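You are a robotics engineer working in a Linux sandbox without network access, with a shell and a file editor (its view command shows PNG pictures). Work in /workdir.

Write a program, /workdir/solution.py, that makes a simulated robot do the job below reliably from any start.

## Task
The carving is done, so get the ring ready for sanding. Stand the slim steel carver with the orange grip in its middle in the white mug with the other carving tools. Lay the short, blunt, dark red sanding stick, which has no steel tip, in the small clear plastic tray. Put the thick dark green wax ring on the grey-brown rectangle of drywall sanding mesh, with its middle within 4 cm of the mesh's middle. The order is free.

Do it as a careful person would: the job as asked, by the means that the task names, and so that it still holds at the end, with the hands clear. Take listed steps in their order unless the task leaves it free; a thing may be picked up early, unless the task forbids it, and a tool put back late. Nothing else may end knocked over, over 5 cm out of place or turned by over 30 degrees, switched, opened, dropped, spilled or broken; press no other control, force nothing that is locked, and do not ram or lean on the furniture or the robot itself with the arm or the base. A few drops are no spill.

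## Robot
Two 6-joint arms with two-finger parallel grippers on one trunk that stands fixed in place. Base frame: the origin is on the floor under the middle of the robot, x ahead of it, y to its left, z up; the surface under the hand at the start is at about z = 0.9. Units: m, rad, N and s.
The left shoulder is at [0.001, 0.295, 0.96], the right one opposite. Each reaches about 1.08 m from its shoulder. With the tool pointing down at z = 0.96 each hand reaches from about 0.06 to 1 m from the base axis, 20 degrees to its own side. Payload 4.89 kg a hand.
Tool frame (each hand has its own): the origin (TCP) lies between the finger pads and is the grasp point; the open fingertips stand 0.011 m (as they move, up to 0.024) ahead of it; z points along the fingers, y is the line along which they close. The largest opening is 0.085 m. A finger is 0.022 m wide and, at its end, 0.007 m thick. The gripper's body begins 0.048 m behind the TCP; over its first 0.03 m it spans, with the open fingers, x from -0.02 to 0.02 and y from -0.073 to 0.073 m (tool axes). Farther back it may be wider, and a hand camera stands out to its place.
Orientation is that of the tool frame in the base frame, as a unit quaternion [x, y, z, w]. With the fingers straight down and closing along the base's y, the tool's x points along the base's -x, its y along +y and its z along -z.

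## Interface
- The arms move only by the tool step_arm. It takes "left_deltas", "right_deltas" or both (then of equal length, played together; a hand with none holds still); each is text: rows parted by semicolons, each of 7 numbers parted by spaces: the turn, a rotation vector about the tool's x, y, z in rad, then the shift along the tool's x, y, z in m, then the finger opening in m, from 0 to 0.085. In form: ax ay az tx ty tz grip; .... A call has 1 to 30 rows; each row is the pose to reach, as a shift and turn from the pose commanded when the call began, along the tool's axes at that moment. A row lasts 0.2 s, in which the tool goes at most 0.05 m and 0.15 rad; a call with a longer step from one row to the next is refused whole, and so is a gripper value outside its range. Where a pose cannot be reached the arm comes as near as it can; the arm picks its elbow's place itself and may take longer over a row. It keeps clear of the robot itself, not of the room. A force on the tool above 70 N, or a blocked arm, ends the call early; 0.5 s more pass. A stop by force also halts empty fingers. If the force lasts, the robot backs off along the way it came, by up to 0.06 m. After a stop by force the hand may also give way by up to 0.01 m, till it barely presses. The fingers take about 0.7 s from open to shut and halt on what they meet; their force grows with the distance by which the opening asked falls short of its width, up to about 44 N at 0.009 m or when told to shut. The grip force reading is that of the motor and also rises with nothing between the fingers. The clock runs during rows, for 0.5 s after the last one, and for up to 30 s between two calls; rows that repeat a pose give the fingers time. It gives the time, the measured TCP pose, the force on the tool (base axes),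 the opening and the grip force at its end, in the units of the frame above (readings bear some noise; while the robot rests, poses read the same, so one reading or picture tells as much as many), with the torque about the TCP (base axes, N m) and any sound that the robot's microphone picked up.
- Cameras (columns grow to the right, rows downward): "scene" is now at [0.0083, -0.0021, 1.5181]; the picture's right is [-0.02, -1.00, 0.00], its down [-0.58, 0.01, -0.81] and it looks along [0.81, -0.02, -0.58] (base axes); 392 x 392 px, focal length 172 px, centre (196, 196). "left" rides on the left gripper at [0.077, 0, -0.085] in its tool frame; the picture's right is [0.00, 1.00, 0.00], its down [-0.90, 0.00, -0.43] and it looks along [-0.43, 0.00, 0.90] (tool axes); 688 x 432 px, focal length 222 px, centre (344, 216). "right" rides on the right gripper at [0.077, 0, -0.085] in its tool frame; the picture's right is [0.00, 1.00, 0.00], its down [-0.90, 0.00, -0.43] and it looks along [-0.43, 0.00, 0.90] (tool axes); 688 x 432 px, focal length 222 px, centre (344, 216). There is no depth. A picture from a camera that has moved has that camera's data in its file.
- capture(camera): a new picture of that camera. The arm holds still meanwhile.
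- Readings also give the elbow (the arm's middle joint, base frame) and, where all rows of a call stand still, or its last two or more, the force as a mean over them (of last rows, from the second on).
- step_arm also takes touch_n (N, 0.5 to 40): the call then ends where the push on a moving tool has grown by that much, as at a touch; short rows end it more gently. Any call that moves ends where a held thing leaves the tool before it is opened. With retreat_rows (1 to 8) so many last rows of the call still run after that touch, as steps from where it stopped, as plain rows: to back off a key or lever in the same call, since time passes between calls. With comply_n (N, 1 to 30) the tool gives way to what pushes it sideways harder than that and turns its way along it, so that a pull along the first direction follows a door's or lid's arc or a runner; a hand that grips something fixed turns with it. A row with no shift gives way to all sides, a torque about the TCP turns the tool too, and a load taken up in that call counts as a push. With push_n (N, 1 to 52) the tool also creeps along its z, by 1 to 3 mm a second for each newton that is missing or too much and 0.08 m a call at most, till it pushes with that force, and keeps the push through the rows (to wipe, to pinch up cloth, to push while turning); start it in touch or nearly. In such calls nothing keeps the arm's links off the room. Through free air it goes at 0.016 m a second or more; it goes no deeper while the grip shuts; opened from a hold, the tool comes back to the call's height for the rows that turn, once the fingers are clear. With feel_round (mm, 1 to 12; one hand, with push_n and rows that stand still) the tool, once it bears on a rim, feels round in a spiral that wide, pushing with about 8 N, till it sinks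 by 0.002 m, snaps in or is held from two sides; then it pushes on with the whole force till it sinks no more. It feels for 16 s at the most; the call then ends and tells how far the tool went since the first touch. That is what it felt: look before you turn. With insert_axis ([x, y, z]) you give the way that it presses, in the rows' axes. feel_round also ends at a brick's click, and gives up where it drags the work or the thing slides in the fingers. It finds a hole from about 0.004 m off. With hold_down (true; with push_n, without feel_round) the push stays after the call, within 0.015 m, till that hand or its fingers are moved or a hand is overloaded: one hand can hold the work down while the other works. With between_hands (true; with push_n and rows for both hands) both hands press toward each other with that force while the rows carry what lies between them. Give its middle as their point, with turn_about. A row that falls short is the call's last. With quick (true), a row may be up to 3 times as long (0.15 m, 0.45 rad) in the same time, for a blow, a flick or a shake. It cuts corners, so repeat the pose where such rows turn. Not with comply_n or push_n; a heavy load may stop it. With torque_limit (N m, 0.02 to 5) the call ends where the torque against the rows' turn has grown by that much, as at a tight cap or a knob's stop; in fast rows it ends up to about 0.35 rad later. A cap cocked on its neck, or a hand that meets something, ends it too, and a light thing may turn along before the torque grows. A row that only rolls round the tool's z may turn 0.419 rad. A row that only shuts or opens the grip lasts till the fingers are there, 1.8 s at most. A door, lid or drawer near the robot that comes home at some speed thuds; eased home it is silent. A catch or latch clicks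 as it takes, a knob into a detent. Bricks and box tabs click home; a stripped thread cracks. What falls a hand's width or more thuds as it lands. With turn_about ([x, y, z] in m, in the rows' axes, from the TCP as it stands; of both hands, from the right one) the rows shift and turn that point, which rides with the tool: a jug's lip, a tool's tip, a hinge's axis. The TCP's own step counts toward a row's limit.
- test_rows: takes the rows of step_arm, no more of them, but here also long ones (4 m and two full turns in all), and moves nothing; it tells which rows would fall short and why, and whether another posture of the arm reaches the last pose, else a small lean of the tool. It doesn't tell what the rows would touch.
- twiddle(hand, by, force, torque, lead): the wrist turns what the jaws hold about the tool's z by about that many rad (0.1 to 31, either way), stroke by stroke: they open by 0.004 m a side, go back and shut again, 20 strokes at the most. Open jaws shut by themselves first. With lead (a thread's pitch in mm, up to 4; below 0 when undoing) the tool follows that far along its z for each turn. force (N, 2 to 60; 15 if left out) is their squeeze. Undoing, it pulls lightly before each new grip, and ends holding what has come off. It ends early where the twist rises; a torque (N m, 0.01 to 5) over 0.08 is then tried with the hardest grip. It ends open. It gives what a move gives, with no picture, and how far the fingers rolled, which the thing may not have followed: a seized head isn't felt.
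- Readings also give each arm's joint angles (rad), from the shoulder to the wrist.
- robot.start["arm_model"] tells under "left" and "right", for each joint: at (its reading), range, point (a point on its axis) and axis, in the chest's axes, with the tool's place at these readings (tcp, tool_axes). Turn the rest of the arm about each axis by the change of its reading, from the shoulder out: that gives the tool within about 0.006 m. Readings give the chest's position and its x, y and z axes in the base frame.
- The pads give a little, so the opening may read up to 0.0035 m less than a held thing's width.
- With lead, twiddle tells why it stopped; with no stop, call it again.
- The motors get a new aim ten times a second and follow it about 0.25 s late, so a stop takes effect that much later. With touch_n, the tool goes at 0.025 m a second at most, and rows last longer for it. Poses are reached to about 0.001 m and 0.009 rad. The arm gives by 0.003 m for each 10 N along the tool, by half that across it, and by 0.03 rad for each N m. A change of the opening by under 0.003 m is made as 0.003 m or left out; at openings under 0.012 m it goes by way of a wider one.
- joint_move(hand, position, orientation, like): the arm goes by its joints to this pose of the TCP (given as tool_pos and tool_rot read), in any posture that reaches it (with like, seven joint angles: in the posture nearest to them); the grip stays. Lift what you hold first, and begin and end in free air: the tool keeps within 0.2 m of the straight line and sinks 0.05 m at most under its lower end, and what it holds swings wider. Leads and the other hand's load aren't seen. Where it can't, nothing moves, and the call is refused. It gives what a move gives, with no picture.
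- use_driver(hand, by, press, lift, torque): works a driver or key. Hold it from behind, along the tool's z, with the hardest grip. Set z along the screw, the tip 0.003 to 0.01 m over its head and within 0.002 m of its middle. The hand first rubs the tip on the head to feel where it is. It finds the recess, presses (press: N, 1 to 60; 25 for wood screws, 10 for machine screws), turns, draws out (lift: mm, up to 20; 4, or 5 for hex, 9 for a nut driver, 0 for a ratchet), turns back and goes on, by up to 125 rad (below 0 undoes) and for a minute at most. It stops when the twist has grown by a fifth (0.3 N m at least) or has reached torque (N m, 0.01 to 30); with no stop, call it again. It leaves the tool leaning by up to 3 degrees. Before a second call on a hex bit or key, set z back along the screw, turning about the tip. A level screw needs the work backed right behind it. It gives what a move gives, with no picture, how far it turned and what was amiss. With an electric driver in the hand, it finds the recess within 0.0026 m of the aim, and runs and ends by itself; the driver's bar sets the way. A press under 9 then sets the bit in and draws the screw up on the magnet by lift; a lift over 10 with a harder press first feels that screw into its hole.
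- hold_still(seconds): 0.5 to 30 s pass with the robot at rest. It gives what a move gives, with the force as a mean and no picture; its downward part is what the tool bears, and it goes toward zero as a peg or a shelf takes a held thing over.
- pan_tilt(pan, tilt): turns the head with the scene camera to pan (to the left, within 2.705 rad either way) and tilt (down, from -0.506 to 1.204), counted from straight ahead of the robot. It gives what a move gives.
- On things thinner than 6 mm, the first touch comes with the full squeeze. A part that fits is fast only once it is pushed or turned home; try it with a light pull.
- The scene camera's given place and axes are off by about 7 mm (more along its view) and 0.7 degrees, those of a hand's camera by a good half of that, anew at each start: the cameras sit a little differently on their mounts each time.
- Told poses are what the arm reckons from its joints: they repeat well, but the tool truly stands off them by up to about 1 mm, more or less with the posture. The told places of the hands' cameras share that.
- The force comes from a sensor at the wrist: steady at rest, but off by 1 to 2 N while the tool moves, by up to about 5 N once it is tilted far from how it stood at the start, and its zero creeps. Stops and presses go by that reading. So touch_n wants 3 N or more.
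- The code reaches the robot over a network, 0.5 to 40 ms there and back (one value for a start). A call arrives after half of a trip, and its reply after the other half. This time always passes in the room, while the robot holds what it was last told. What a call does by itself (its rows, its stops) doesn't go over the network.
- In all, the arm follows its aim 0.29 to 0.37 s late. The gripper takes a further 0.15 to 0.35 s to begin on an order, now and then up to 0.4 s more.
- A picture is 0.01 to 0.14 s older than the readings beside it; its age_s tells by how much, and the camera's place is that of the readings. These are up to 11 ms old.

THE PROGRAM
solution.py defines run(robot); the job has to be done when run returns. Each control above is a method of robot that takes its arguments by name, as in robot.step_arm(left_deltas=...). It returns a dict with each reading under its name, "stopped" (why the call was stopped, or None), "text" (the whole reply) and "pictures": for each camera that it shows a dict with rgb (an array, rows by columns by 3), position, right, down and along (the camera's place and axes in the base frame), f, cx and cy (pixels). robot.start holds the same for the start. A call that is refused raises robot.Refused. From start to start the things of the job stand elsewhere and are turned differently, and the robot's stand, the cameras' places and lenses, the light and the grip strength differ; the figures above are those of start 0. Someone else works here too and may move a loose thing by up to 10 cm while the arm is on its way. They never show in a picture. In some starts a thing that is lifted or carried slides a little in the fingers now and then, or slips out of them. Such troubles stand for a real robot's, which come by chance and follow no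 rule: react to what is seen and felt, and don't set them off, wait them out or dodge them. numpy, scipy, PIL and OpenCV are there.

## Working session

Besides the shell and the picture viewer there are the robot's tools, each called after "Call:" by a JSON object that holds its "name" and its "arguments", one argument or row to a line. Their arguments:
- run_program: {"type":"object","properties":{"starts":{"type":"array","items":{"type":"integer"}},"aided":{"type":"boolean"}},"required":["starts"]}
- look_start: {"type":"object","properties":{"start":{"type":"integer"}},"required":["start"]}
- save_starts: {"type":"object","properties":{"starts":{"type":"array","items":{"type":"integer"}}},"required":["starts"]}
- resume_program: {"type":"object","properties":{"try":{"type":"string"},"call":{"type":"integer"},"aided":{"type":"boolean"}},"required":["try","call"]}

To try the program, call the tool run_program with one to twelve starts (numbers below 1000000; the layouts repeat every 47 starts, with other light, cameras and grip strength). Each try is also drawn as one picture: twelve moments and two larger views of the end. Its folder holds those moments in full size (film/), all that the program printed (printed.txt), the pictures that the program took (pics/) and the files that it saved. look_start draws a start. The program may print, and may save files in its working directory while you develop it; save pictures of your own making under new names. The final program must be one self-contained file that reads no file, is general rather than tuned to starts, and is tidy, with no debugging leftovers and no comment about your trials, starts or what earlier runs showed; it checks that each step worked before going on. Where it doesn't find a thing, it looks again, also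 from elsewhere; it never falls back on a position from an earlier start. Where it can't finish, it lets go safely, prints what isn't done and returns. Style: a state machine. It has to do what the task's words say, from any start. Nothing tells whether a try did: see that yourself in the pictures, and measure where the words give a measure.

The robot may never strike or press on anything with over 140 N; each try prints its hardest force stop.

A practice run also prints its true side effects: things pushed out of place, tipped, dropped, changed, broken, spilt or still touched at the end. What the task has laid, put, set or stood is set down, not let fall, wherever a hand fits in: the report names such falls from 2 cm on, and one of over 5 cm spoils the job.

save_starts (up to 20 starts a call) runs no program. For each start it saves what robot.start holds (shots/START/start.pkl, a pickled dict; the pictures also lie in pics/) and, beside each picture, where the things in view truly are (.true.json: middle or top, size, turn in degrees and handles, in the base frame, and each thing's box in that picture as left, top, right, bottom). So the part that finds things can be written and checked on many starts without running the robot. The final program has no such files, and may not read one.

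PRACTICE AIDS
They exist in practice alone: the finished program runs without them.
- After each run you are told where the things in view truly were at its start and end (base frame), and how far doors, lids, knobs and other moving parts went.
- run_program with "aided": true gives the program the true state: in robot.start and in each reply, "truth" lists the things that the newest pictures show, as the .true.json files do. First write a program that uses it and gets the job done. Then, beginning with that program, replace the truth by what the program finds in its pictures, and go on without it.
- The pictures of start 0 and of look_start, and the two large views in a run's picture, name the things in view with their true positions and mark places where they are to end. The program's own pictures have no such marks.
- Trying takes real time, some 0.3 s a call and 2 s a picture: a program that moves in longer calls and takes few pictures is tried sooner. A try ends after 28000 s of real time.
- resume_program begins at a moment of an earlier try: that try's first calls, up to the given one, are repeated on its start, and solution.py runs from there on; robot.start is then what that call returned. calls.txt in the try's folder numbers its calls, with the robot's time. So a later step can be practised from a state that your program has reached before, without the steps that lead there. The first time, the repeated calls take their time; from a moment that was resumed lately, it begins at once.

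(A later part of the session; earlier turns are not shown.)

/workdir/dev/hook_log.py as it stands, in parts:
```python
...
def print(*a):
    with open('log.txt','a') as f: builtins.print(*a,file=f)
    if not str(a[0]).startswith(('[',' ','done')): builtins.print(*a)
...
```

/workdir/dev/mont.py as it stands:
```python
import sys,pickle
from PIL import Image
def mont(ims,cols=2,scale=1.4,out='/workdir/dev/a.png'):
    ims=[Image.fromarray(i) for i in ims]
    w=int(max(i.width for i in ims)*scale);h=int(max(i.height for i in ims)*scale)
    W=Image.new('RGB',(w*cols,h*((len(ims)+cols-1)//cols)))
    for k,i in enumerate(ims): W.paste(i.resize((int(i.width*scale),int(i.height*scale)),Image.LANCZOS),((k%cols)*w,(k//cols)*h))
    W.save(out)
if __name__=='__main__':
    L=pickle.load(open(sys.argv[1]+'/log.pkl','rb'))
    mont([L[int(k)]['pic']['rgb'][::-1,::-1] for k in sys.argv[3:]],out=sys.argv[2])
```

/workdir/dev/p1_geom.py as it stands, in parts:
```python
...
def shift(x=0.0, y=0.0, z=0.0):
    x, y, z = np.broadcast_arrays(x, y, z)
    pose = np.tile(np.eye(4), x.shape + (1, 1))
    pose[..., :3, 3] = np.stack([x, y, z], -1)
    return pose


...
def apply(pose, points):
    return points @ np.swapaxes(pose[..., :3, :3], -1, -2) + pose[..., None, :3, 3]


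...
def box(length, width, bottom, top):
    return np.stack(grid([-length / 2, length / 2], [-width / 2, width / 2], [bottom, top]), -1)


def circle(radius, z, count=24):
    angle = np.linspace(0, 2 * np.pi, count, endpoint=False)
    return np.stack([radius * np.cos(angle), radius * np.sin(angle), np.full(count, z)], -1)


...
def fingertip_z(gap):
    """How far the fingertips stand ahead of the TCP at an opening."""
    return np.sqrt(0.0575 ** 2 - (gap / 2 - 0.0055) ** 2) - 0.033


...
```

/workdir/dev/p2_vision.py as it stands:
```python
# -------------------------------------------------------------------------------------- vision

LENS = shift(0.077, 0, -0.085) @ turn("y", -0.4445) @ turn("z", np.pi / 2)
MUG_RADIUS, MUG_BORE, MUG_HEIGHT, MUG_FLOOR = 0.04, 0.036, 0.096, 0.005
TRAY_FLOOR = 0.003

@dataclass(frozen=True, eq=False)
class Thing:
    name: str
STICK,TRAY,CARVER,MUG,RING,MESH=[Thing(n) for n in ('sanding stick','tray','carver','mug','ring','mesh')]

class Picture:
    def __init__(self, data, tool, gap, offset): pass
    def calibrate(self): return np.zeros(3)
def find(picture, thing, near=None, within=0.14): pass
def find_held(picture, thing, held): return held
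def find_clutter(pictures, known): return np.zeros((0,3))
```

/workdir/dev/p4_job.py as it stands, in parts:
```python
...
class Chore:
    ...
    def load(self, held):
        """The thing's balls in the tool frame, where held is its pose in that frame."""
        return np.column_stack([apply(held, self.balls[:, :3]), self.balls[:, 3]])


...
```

View /workdir/dev/a.png

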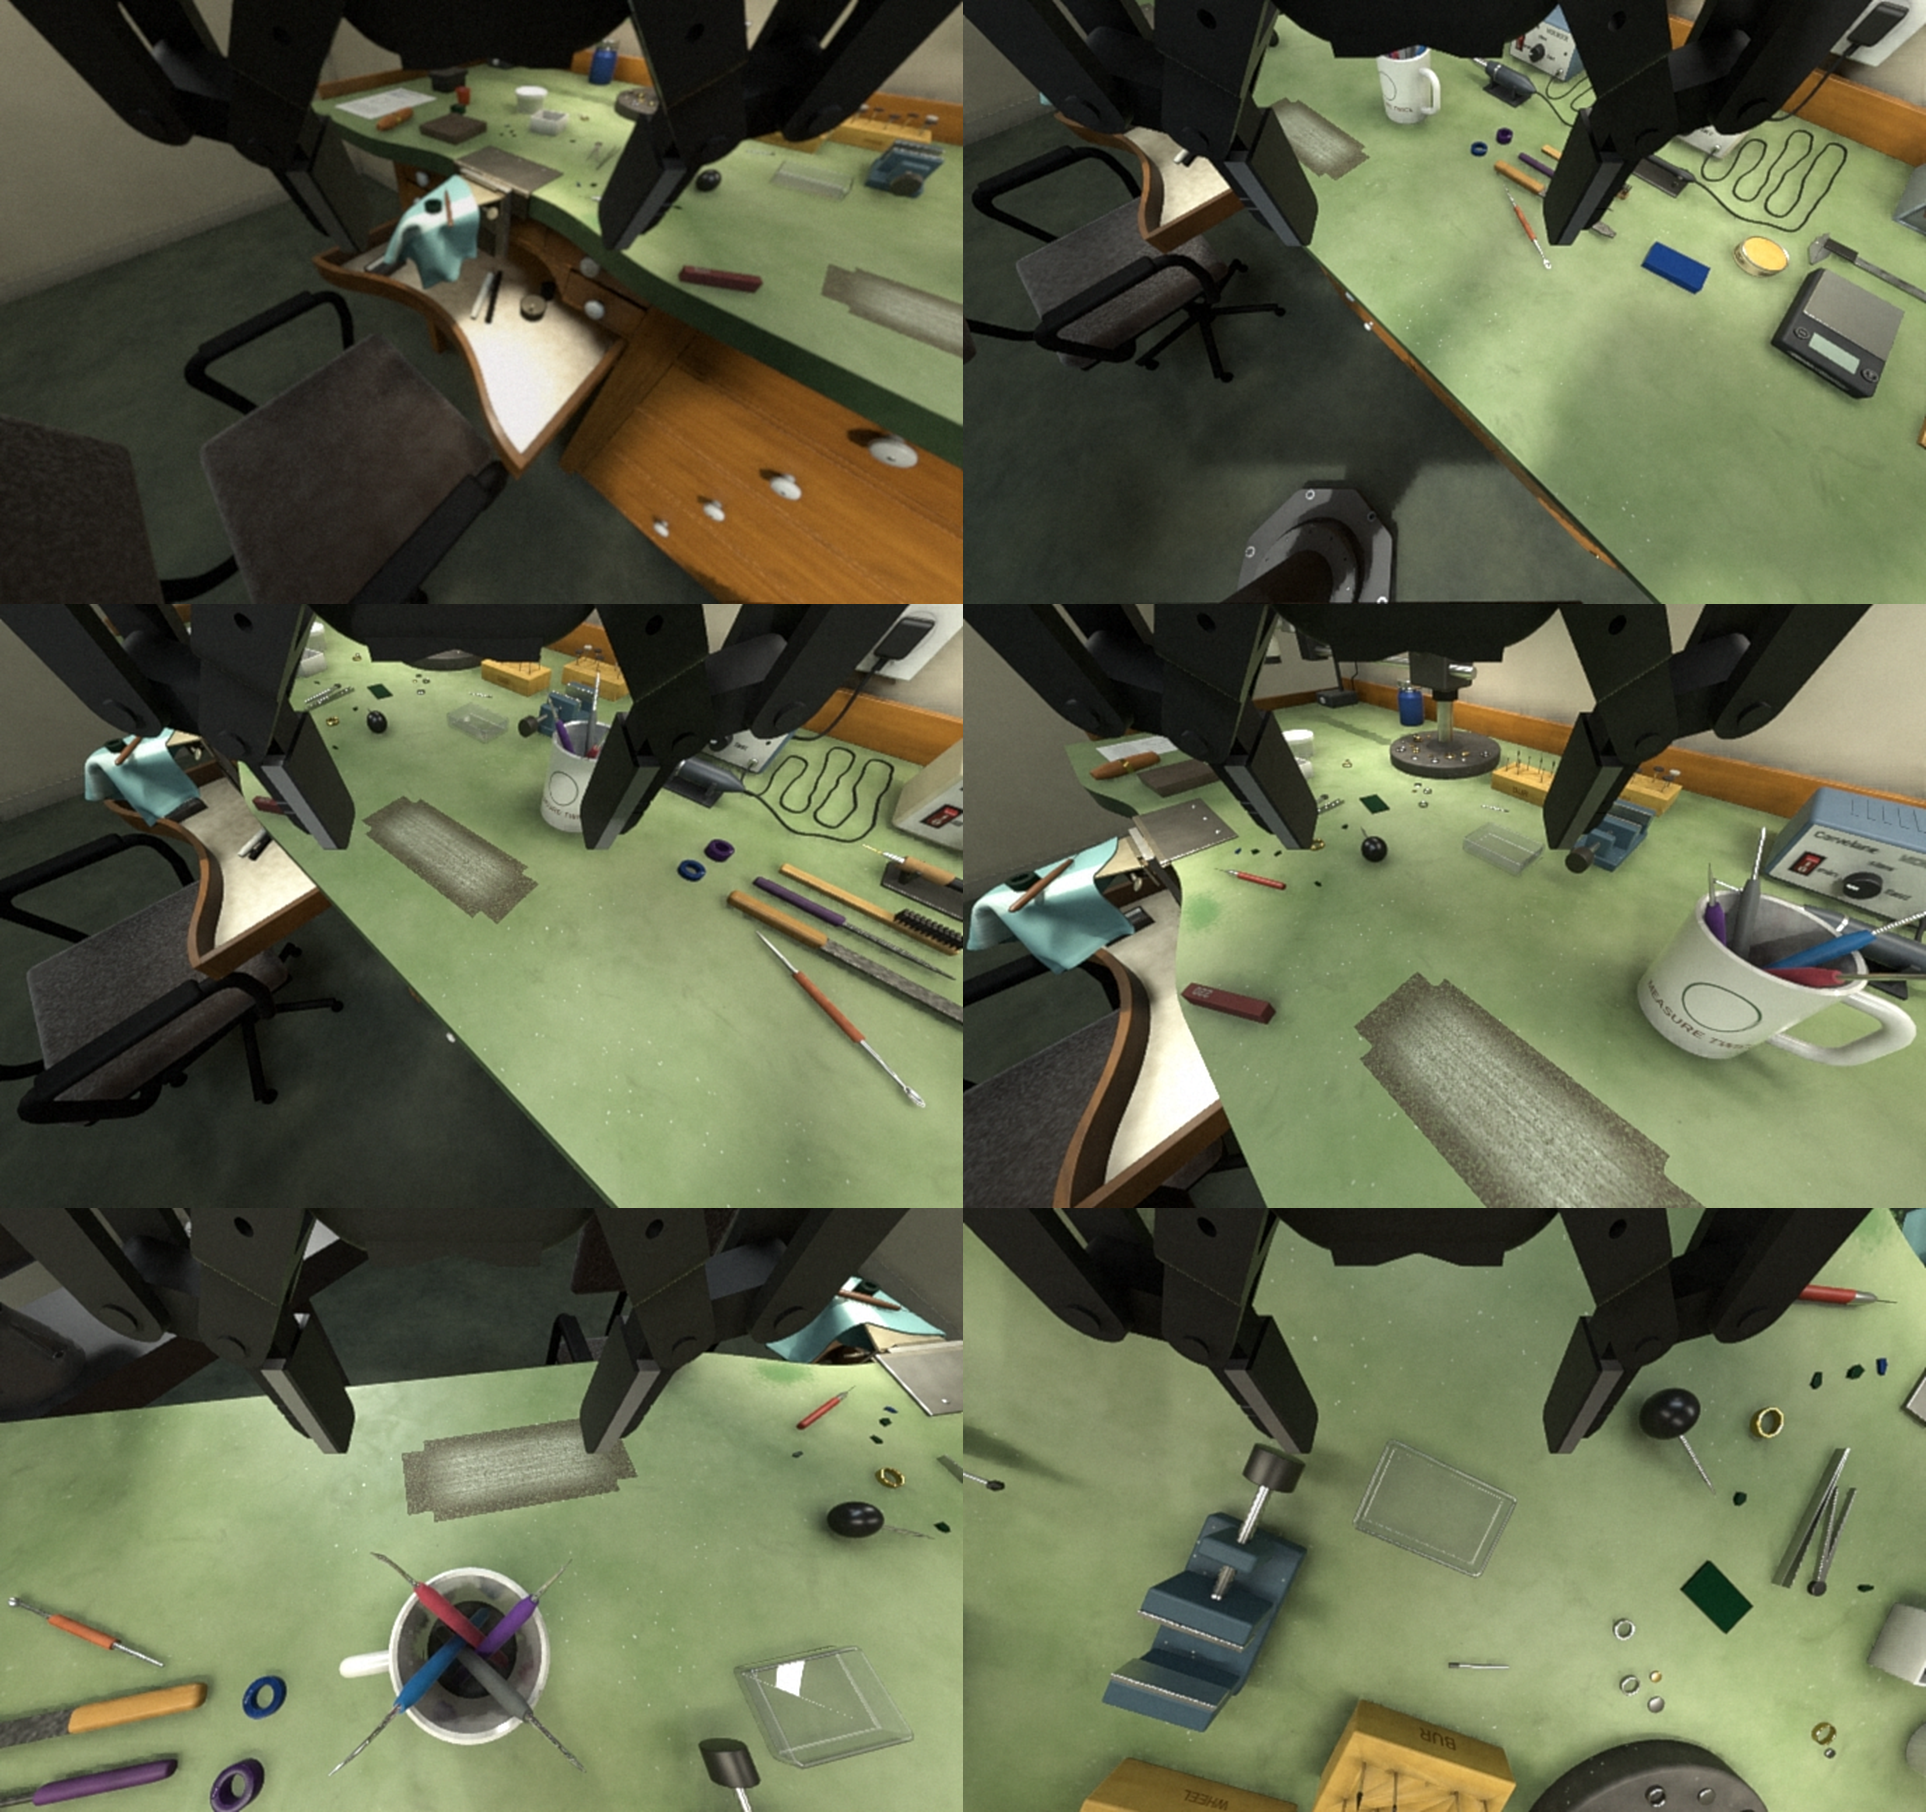

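View /workdir/dev/b.png

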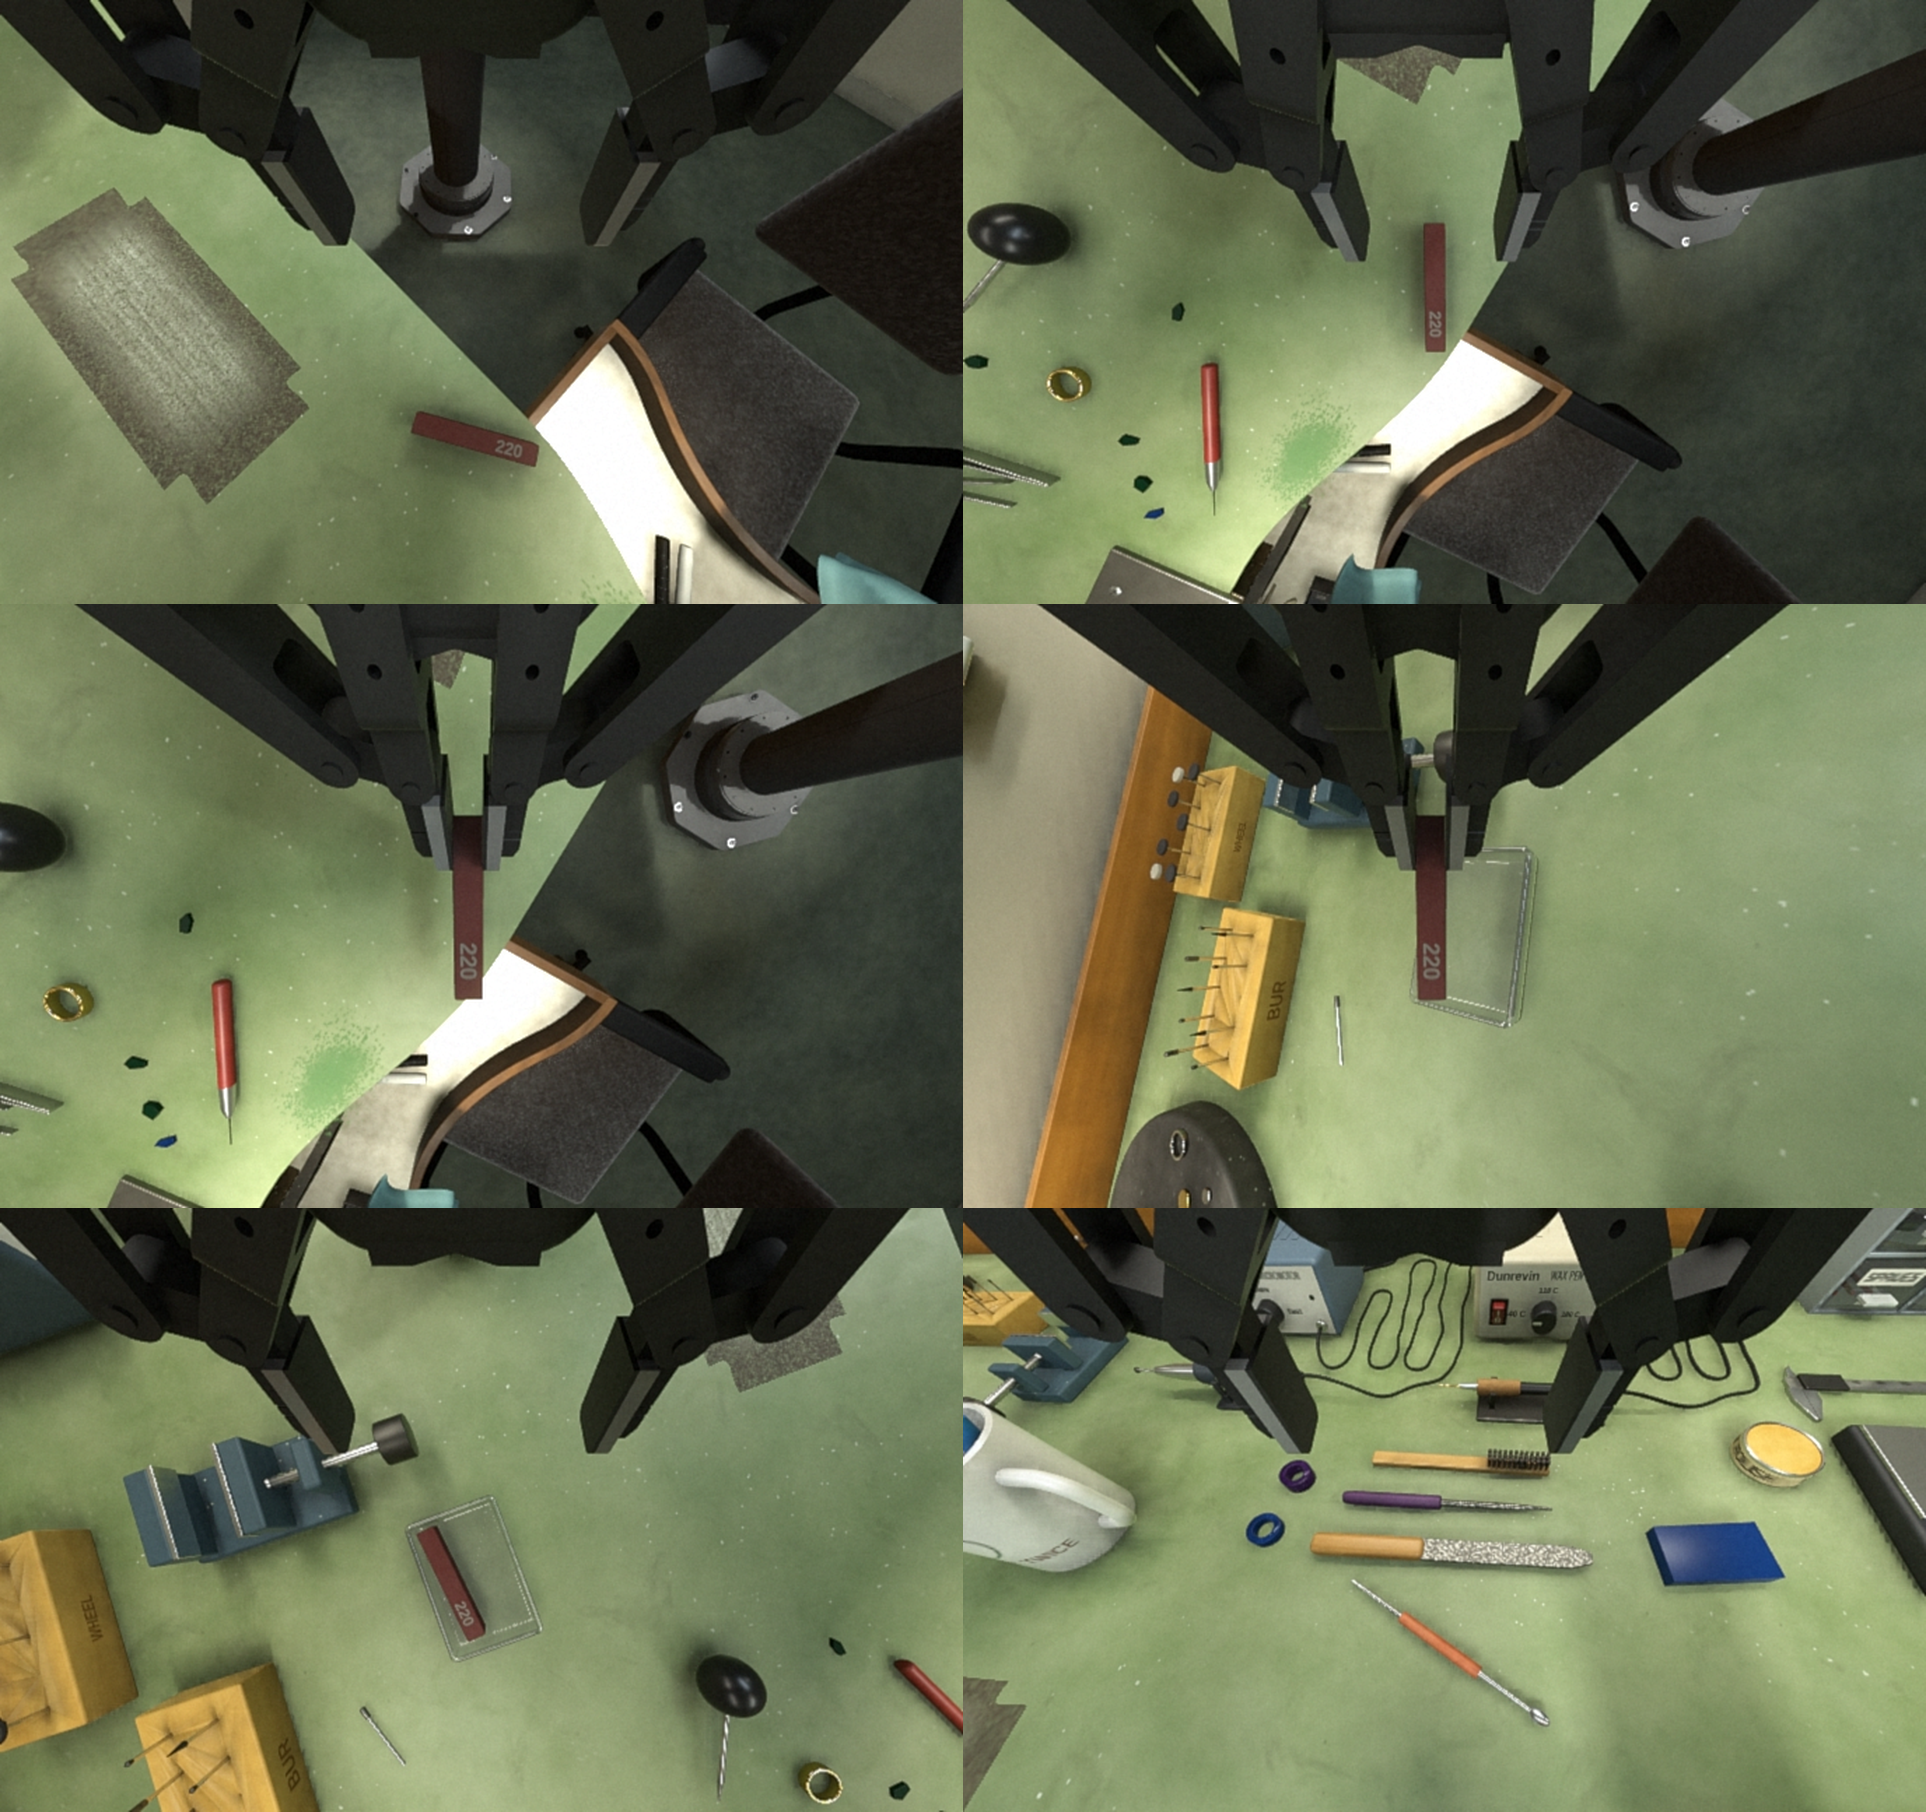

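```bash
cd /workdir; python3 dev/mont.py runs/008_start14 dev/a.png 12 13 14 15 16 17 18 19 20 21; python3 -c "
from PIL import Image
i=Image.open('dev/a.png'); i.resize((i.width*2//3,i.height*2//3),Image.LANCZOS).save('dev/a.png')"
```

```text
(no output)
```

View /workdir/dev/a.png

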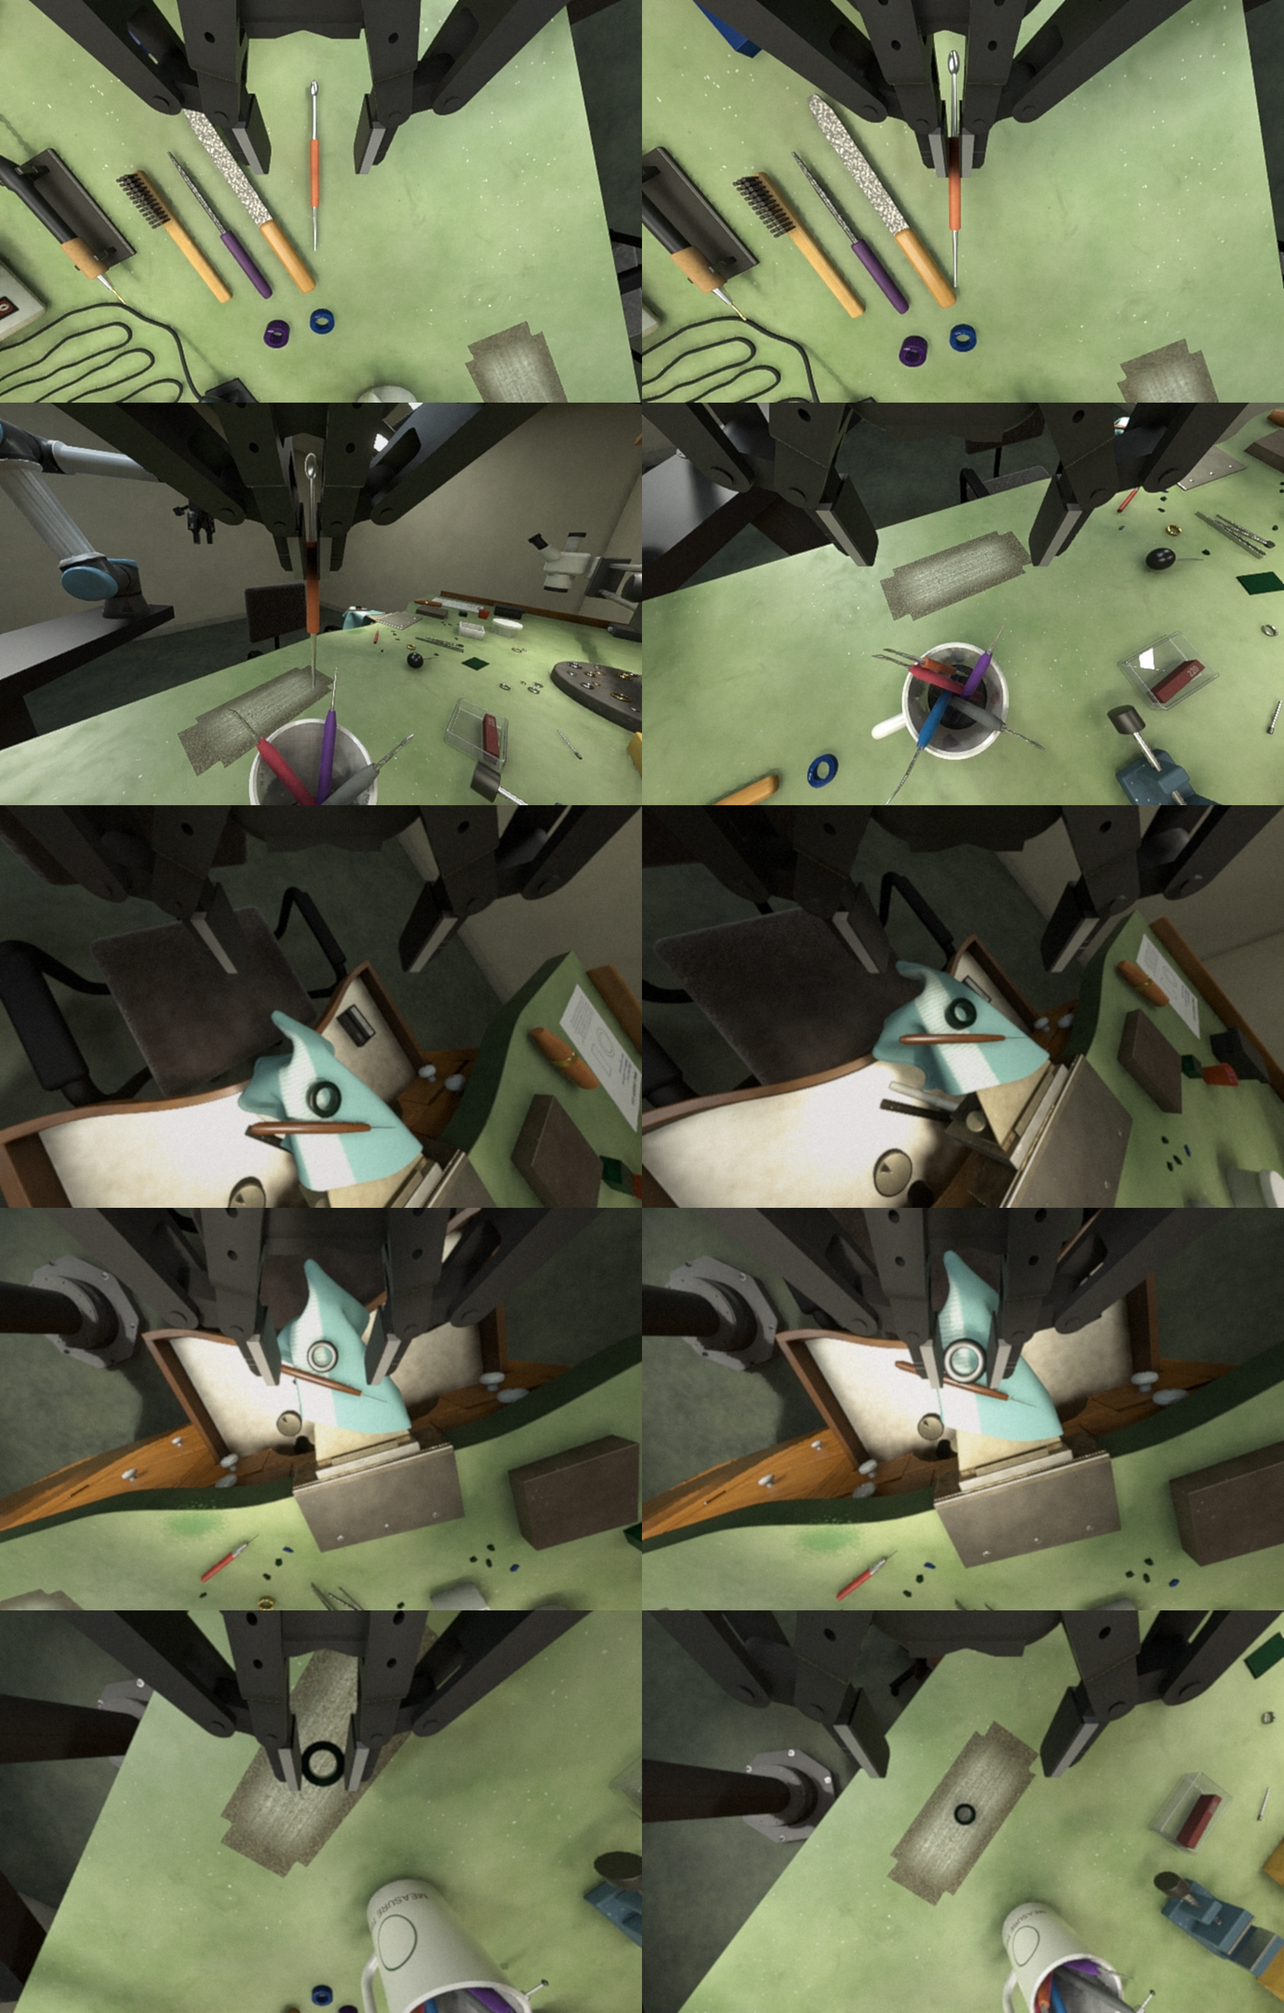

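```bash
cd /workdir; cat > dev/ba.py <<'EOF'
"""Offline: true mount error of the hand cameras from many views of the bench plane."""
import sys,pickle,glob,numpy as np,cv2,itertools,os
from scipy.optimize import least_squares
from scipy.spatial.transform import Rotation as Rot
def cam(p): return np.array(p['position']),np.stack([p['right'],p['down'],p['along']],1)
X0,Y0,RES,W,H=.25,-.7,.001,1000,1200
gx,gy=np.meshgrid(X0+RES*np.arange(W),Y0+RES*np.arange(H)); G=np.stack([gx,gy,np.full_like(gx,.9)],-1)
def proj(p,P):
    c,R=cam(p); q=(P-c)@R; return p['f']*q[...,:2]/np.maximum(q[...,2:],1e-3)+[p['cx']-.5,p['cy']-.5]
def top(p):
    uv=proj(p,G).astype('f4'); im=p['rgb'].astype('f4')+4
    l=np.log(cv2.GaussianBlur(im,(0,0),1.5)); green=((l[...,1]-l[...,2]>.1)&(l[...,1]-l[...,0]>-.03)&(im[...,1]>60)).astype('u1')
    t=cv2.remap(np.log(im.mean(-1)),uv,None,cv2.INTER_CUBIC); m=cv2.remap(green,uv,None,cv2.INTER_NEAREST)
    m&=(np.linalg.norm(G-p['position'],axis=-1)<.42)
    t=cv2.GaussianBlur(t,(0,0),1)-cv2.GaussianBlur(t,(0,0),4)
    return t,cv2.erode(cv2.morphologyEx(m,cv2.MORPH_CLOSE,np.ones((5,5))),np.ones((35,35)))
def matches(ps):
    T=[top(p) for p in ps]; out=[]
    for i,j in itertools.combinations(range(len(ps)),2):
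        m=T[i][1]&T[j][1]; m[:40]=0;m[-40:]=0;m[:,:40]=0;m[:,-40:]=0
        if m.sum()<500: continue
        cs=cv2.goodFeaturesToTrack(T[i][0],40,.02,15,mask=m)
        if cs is None: continue
        for x,y in cs[:,0].astype(int):
            r=cv2.matchTemplate(T[j][0][y-33:y+34,x-33:x+34],T[i][0][y-15:y+16,x-15:x+16],cv2.TM_CCOEFF_NORMED)
            _,v,_,(a,b)=cv2.minMaxLoc(r)
            if v<.7 or min(a,b)<1 or max(a,b)>35: continue
            s=lambda l,c,h:.5*(l-h)/(l-2*c+h)
            d=np.array([a-18+s(*r[b,a-1:a+2]),b-18+s(*r[b-1:b+2,a]),0])*RES
            out.append((i,j,*proj(ps[i],G[y,x]),*proj(ps[j],G[y,x]+d)))
    return np.array(out)
def solve(ps,M,full):
    C=np.array([cam(p)[0] for p in ps]);R=np.array([cam(p)[1] for p in ps]);p=ps[0]
    def hit(x,k,uv):
        n=(uv-[p['cx']-.5,p['cy']-.5])/p['f']
        if full: n=(n+x[8:10])*(1+x[6]+x[7]*(n**2).sum(1,keepdims=True))
        d=np.einsum('nij,nj->ni',R[k],Rot.from_rotvec(x[3:6]).apply(np.c_[n,np.ones(len(n))])); c=C[k]+R[k]@x[:3]
        return (c+d*((.9-c[:,2])/d[:,2])[:,None])[:,:2]
    f=lambda x:(hit(x,M[:,0].astype(int),M[:,2:4])-hit(x,M[:,1].astype(int),M[:,4:6])).ravel()*1000
    x=np.zeros(10 if full else 6)
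    for s in (3,.4): x=least_squares(f,x,loss='cauchy',f_scale=s,x_scale=.003).x
    return x,np.median(np.abs(f(x))),np.median(np.abs(f(0*x)))
if __name__=='__main__':
    np.set_printoptions(precision=2,suppress=True,linewidth=200)
    for r in sys.argv[1:]:
        L=pickle.load(open(r+'/log.pkl','rb')); res={}
        for h in ('right','left'):
            ps=[e['pic'] for e in L if e['cam']==h]; M=matches(ps)
            if len(M)<20: print(r,h,'few');continue
            x,e,e0=solve(ps,M,False); y,e2,_=solve(ps,M,True); res[h]=x
            print(r[5:],h,ps[0]['f'],len(M),x[:3]*1000,np.degrees(x[3:]),f'{e0:.2f}->{e:.2f}|{e2:.2f}',y[6:]*100,flush=True)
        pickle.dump(res,open(r+'/ba.pkl','wb'))
EOF
time python3 dev/ba.py runs/00[678]_start*
```

```text
006_start0 right 222.0 852 [-4.07 -3.6   0.97] [-0.19 -0.24  0.07] 4.97->0.27|0.23 [ 0.04  0.01 -0.16 -0.38]
006_start0 left 222.0 360 [-1.17  1.9   5.41] [ 0.22 -0.19 -0.25] 1.09->0.20|0.19 [ 0.12  0.01 -0.06 -0.32]
007_start12 right 222.0 1000 [ 2.29 -5.9  -8.27] [ 0.14 -0.34 -0.31] 4.52->0.54|0.52 [ 0.11 -0.04 -0.32 -0.22]
007_start12 left 222.0 40 [4.19 0.12 2.58] [0.44 0.24 0.03] 3.26->0.69|0.48 [-1.64  0.14 -1.06 -0.15]
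007_start14 right 222.0 904 [-3.56 -1.21  5.6 ] [-0.6  -0.61  0.22] 5.10->0.52|0.53 [-0.67 -0.01  0.07 -0.26]
runs/007_start14 left few
007_start23 right 222.0 170 [ 0.94  7.08 -5.97] [ 0.28  0.14 -0.01] 3.05->0.53|0.46 [-0.25 -0.24 -0.14  0.31]
007_start23 left 222.0 801 [-1.17 -2.11  3.47] [ 0.21 -0.13 -0.4 ] 3.19->0.97|0.96 [-0.55 -0.22  0.2   0.05]
007_start24 right 222.0 895 [-0.2   0.62  5.86] [ 0.02  0.58 -0.29] 2.69->0.57|0.53 [ 1.8  -0.21 -0.25 -0.65]
007_start24 left 222.0 357 [-1.82 -1.96 -0.99] [ 0.13 -0.37 -0.4 ] 4.21->0.40|0.36 [ 1.15  0.52 -0.08  0.01]
007_start28 right 222.0 1435 [1.99 0.73 6.18] [0.17 0.15 0.16] 3.16->0.38|0.33 [-0.1  -0.13  0.16 -0.48]
007_start28 left 222.0 221 [ 2.4  -3.35 -4.78] [ 0.31 -0.35 -0.44] 3.23->0.80|0.67 [-1.73 -1.3   0.63 -0.39]
007_start3 right 222.0 700 [ 0.56 -1.23  2.14] [-0.14  0.33  0.18] 1.91->0.76|0.63 [-0.52 -0.07 -0.5   0.32]
007_start3 left 222.0 1861 [ 3.9   2.62 -5.  ] [-0.    0.28  0.22] 2.27->0.41|0.41 [-0.12  0.1   0.04  0.02]
007_start34 right 222.0 1826 [ 2.79 -2.57  2.67] [ 0.09 -0.05  0.08] 3.04->0.32|0.29 [ 0.55 -0.1   0.13  0.25]
007_start34 left 222.0 77 [-4.02  1.2  -4.51] [-0.59  2.08 -2.32] 2.11->0.79|0.65 [ 0.11 -0.01 -1.75 -3.24]
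007_start9 right 222.0 1080 [ 1.35 -0.2  -3.43] [-0.21  0.01  0.6 ] 2.09->0.48|0.46 [-0.35 -0.12 -0.45  0.14]
007_start9 left 222.0 39 [ 6.6  -5.19  4.01] [-0.08 -1.53  3.32] 3.96->0.42|0.32 [-2.33  0.26  3.19 -1.4 ]
008_start1 right 222.0 1073 [-0.07  0.56 -4.26] [ 0.27 -0.05  0.22] 1.78->0.34|0.33 [0.62 0.1  0.01 0.24]
008_start1 left 222.0 25 [ 0.73 -2.78  1.19] [ 0.47 -0.11  0.01] 1.10->0.18|0.13 [ 0.12  0.24 -0.02 -0.46]
008_start14 right 222.0 907 [-3.88 -1.05  5.41] [-0.48 -0.55  0.26] 5.62->0.51|0.43 [-0.41 -0.13 -0.19 -0.52]
008_start14 left 222.0 32 [29.72 13.29 -0.  ] [0.19 0.23 0.57] 1.16->0.37|0.00 [-100.      0.     19.76  -17.12]
008_start19 right 222.0 771 [-1.03 -0.43 -8.32] [-0.3  -0.02  0.26] 2.96->0.23|0.22 [ 0.2  -0.08 -0.02  0.14]
008_start19 left 222.0 45 [ 0.07  3.68 -3.79] [-0.37  0.04 -0.02] 1.60->0.26|0.26 [ 0.6   0.21  0.44 -0.04]
008_start28 right 222.0 1664 [2.09 0.64 6.12] [0.14 0.14 0.13] 2.61->0.25|0.23 [ 0.1  -0.11  0.09 -0.39]
008_start28 left 222.0 58 [ 1.7  -4.44 -5.49] [ 0.1  -0.26 -0.52] 2.31->0.24|0.22 [ 0.5   0.26  0.29 -0.87]
008_start35 right 222.0 1738 [-0.56 -4.06 -0.33] [-0.18 -0.15  0.32] 2.89->0.36|0.34 [ 0.34 -0.02 -0.27  0.23]
008_start35 left 222.0 65 [ 2.15 -4.58 -8.06] [ 0.15 -0.52  0.04] 2.18->0.24|0.18 [ 0.53  0.21  0.67 -0.41]
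008_start39 right 222.0 1219 [ 0.06  0.63 -0.57] [0.19 0.17 0.36] 1.02->0.31|0.29 [ 0.22 -0.02 -0.23 -0.22]
008_start39 left 222.0 86 [1.22 0.84 0.82] [ 0.11 -0.39  0.04] 0.59->0.29|0.18 [-0.29  0.08  0.27 -0.67]
008_start43 right 222.0 841 [-2.88 -3.51 -0.05] [0.15 0.15 0.07] 3.39->0.32|0.30 [ 0.5   0.21 -0.03  0.12]
008_start43 left 222.0 47 [3.92 0.39 4.15] [ 0.01  0.06 -0.1 ] 2.65->0.21|0.16 [-0.35 -0.27  0.21  0.13]
008_start5 right 222.0 1845 [-0.83 -3.75 -3.11] [ 0.37 -0.11 -0.02] 4.13->0.27|0.25 [ 0.31  0.16 -0.17 -0.08]
008_start5 left 222.0 74 [ 2.03 -2.76 -1.31] [ 0.12 -0.   -0.58] 0.86->0.22|0.20 [ 0.   -0.59  0.46  0.52]
real	0m57.973s
user	0m58.330s
sys	0m5.522s
```

```bash
cd /workdir; cat > dev/t1.py <<'EOF'
import pickle,glob,sys
sys.path.insert(0,'dev')
exec(open('dev/p1_geom.py').read()); exec(open('dev/p2_vision.py').read())
from mont import mont
np.set_printoptions(precision=4,suppress=True,linewidth=200)
def campose(p):
    T=shift(*p['position']); T[:3,:3]=np.stack([p['right'],p['down'],p['along']],1); return T
A=[]
for s in range(50):
    st=pickle.load(open(f'shots/{s}/start.pkl','rb'))
    for h in ('left','right'):
        T=shift(*st[h+'_tool_pos']);T[:3,:3]=Rotation.from_quat(st[h+'_tool_rot']).as_matrix()
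        p=st['pictures'][h]; D=np.linalg.inv(T@LENS)@campose(p); A.append([*D[:3,3],*Rotation.from_matrix(D[:3,:3]).as_rotvec(),p['f'],p['cx'],p['cy'],*p['rgb'].shape[:2]])
A=np.array(A); print(A.min(0),A.max(0),sep='\n')
ims=[]
for r in ['006_start0','007_start12','008_start28','008_start19']:
    L=pickle.load(open(f'runs/{r}/log.pkl','rb')); x=pickle.load(open(f'runs/{r}/ba.pkl','rb'))['right']
    print(r,[round(1000*np.linalg.norm((np.linalg.inv(e['pose']@LENS)@campose(e['pic']))[:3,3]),1) for e in L],[e['pic']['age_s'] for e in L][:6])
    m=np.mean([e['pic']['rgb'] for e in L if e['cam']=='right' and e['gap']>.084],0)
    E=shift(*x[:3]);E[:3,:3]=Rotation.from_rotvec(x[3:]).as_matrix(); C=np.linalg.inv(LENS@E)
    k=5; im=cv2.resize(np.clip(m*1.7,0,255).astype('u1'),None,fx=k,fy=k,interpolation=cv2.INTER_CUBIC)
    tip=fingertip_z(.085)
    for sg in (1,-1):
        P=box(.022,.007,tip-.0375,tip)+[0,sg*(.0425+.0035),0]; q=apply(C,P); uv=(222*q[:,:2]/q[:,2:]+[344,216])*k
        for u in uv: cv2.circle(im,tuple(np.round(u).astype(int)),3,(255,0,0),-1)
    ims.append(im[225*k:365*k,170*k:520*k])
mont(ims,1,.7,'dev/a.png')
EOF
python3 dev/t1.py
```

```text
[ -0.0011  -0.0026  -0.0003  -0.0026  -0.0024  -0.0023 222.     344.     216.     432.     688.    ]
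[  0.001    0.0011   0.0015   0.0025   0.0024   0.0021 222.     344.     216.     432.     688.    ]
006_start0 [np.float64(0.5), np.float64(0.8), np.float64(0.8), np.float64(0.7), np.float64(0.9), np.float64(0.8), np.float64(0.8), np.float64(0.9), np.float64(0.8), np.float64(0.8), np.float64(0.6), np.float64(0.6), np.float64(0.6), np.float64(0.8), np.float64(1.0), np.float64(0.8), np.float64(0.8), np.float64(0.5), np.float64(0.4), np.float64(0.6), np.float64(0.6), np.float64(0.4), np.float64(0.7), np.float64(0.5), np.float64(0.5), np.float64(0.5), np.float64(0.3), np.float64(0.7)] [0.029, 0.024, 0.023, 0.048, 0.024, 0.051]
007_start12 [np.float64(0.7), np.float64(0.9), np.float64(1.2), np.float64(1.1), np.float64(0.6), np.float64(0.5), np.float64(0.6), np.float64(1.2), np.float64(0.8), np.float64(1.0), np.float64(1.0), np.float64(0.9), np.float64(0.9), np.float64(0.8), np.float64(0.6), np.float64(1.0), np.float64(0.6), np.float64(1.0), np.float64(0.6), np.float64(0.5), np.float64(0.3), np.float64(0.1)] [0.118, 0.12, 0.132, 0.112, 0.112, 0.124]
008_start28 [np.float64(0.7), np.float64(0.8), np.float64(0.5), np.float64(0.8), np.float64(0.8), np.float64(0.8), np.float64(1.0), np.float64(1.2), np.float64(0.7), np.float64(0.9), np.float64(0.7), np.float64(0.9), np.float64(0.9), np.float64(1.0), np.float64(1.0), np.float64(0.8), np.float64(1.0), np.float64(0.3), np.float64(0.5), np.float64(0.7), np.float64(1.0), np.float64(0.5)] [0.031, 0.033, 0.03, 0.031, 0.026, 0.023]
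008_start19 [np.float64(0.3), np.float64(1.2), np.float64(0.9), np.float64(0.9), np.float64(1.1), np.float64(0.6), np.float64(0.9), np.float64(1.0), np.float64(0.8), np.float64(0.6), np.float64(0.7), np.float64(0.5), np.float64(1.1), np.float64(0.7), np.float64(1.1), np.float64(0.9), np.float64(0.7), np.float64(0.5), np.float64(0.4), np.float64(0.4), np.float64(0.8), np.float64(0.6)] [0.035, 0.045, 0.031, 0.022, 0.018, 0.021]
```

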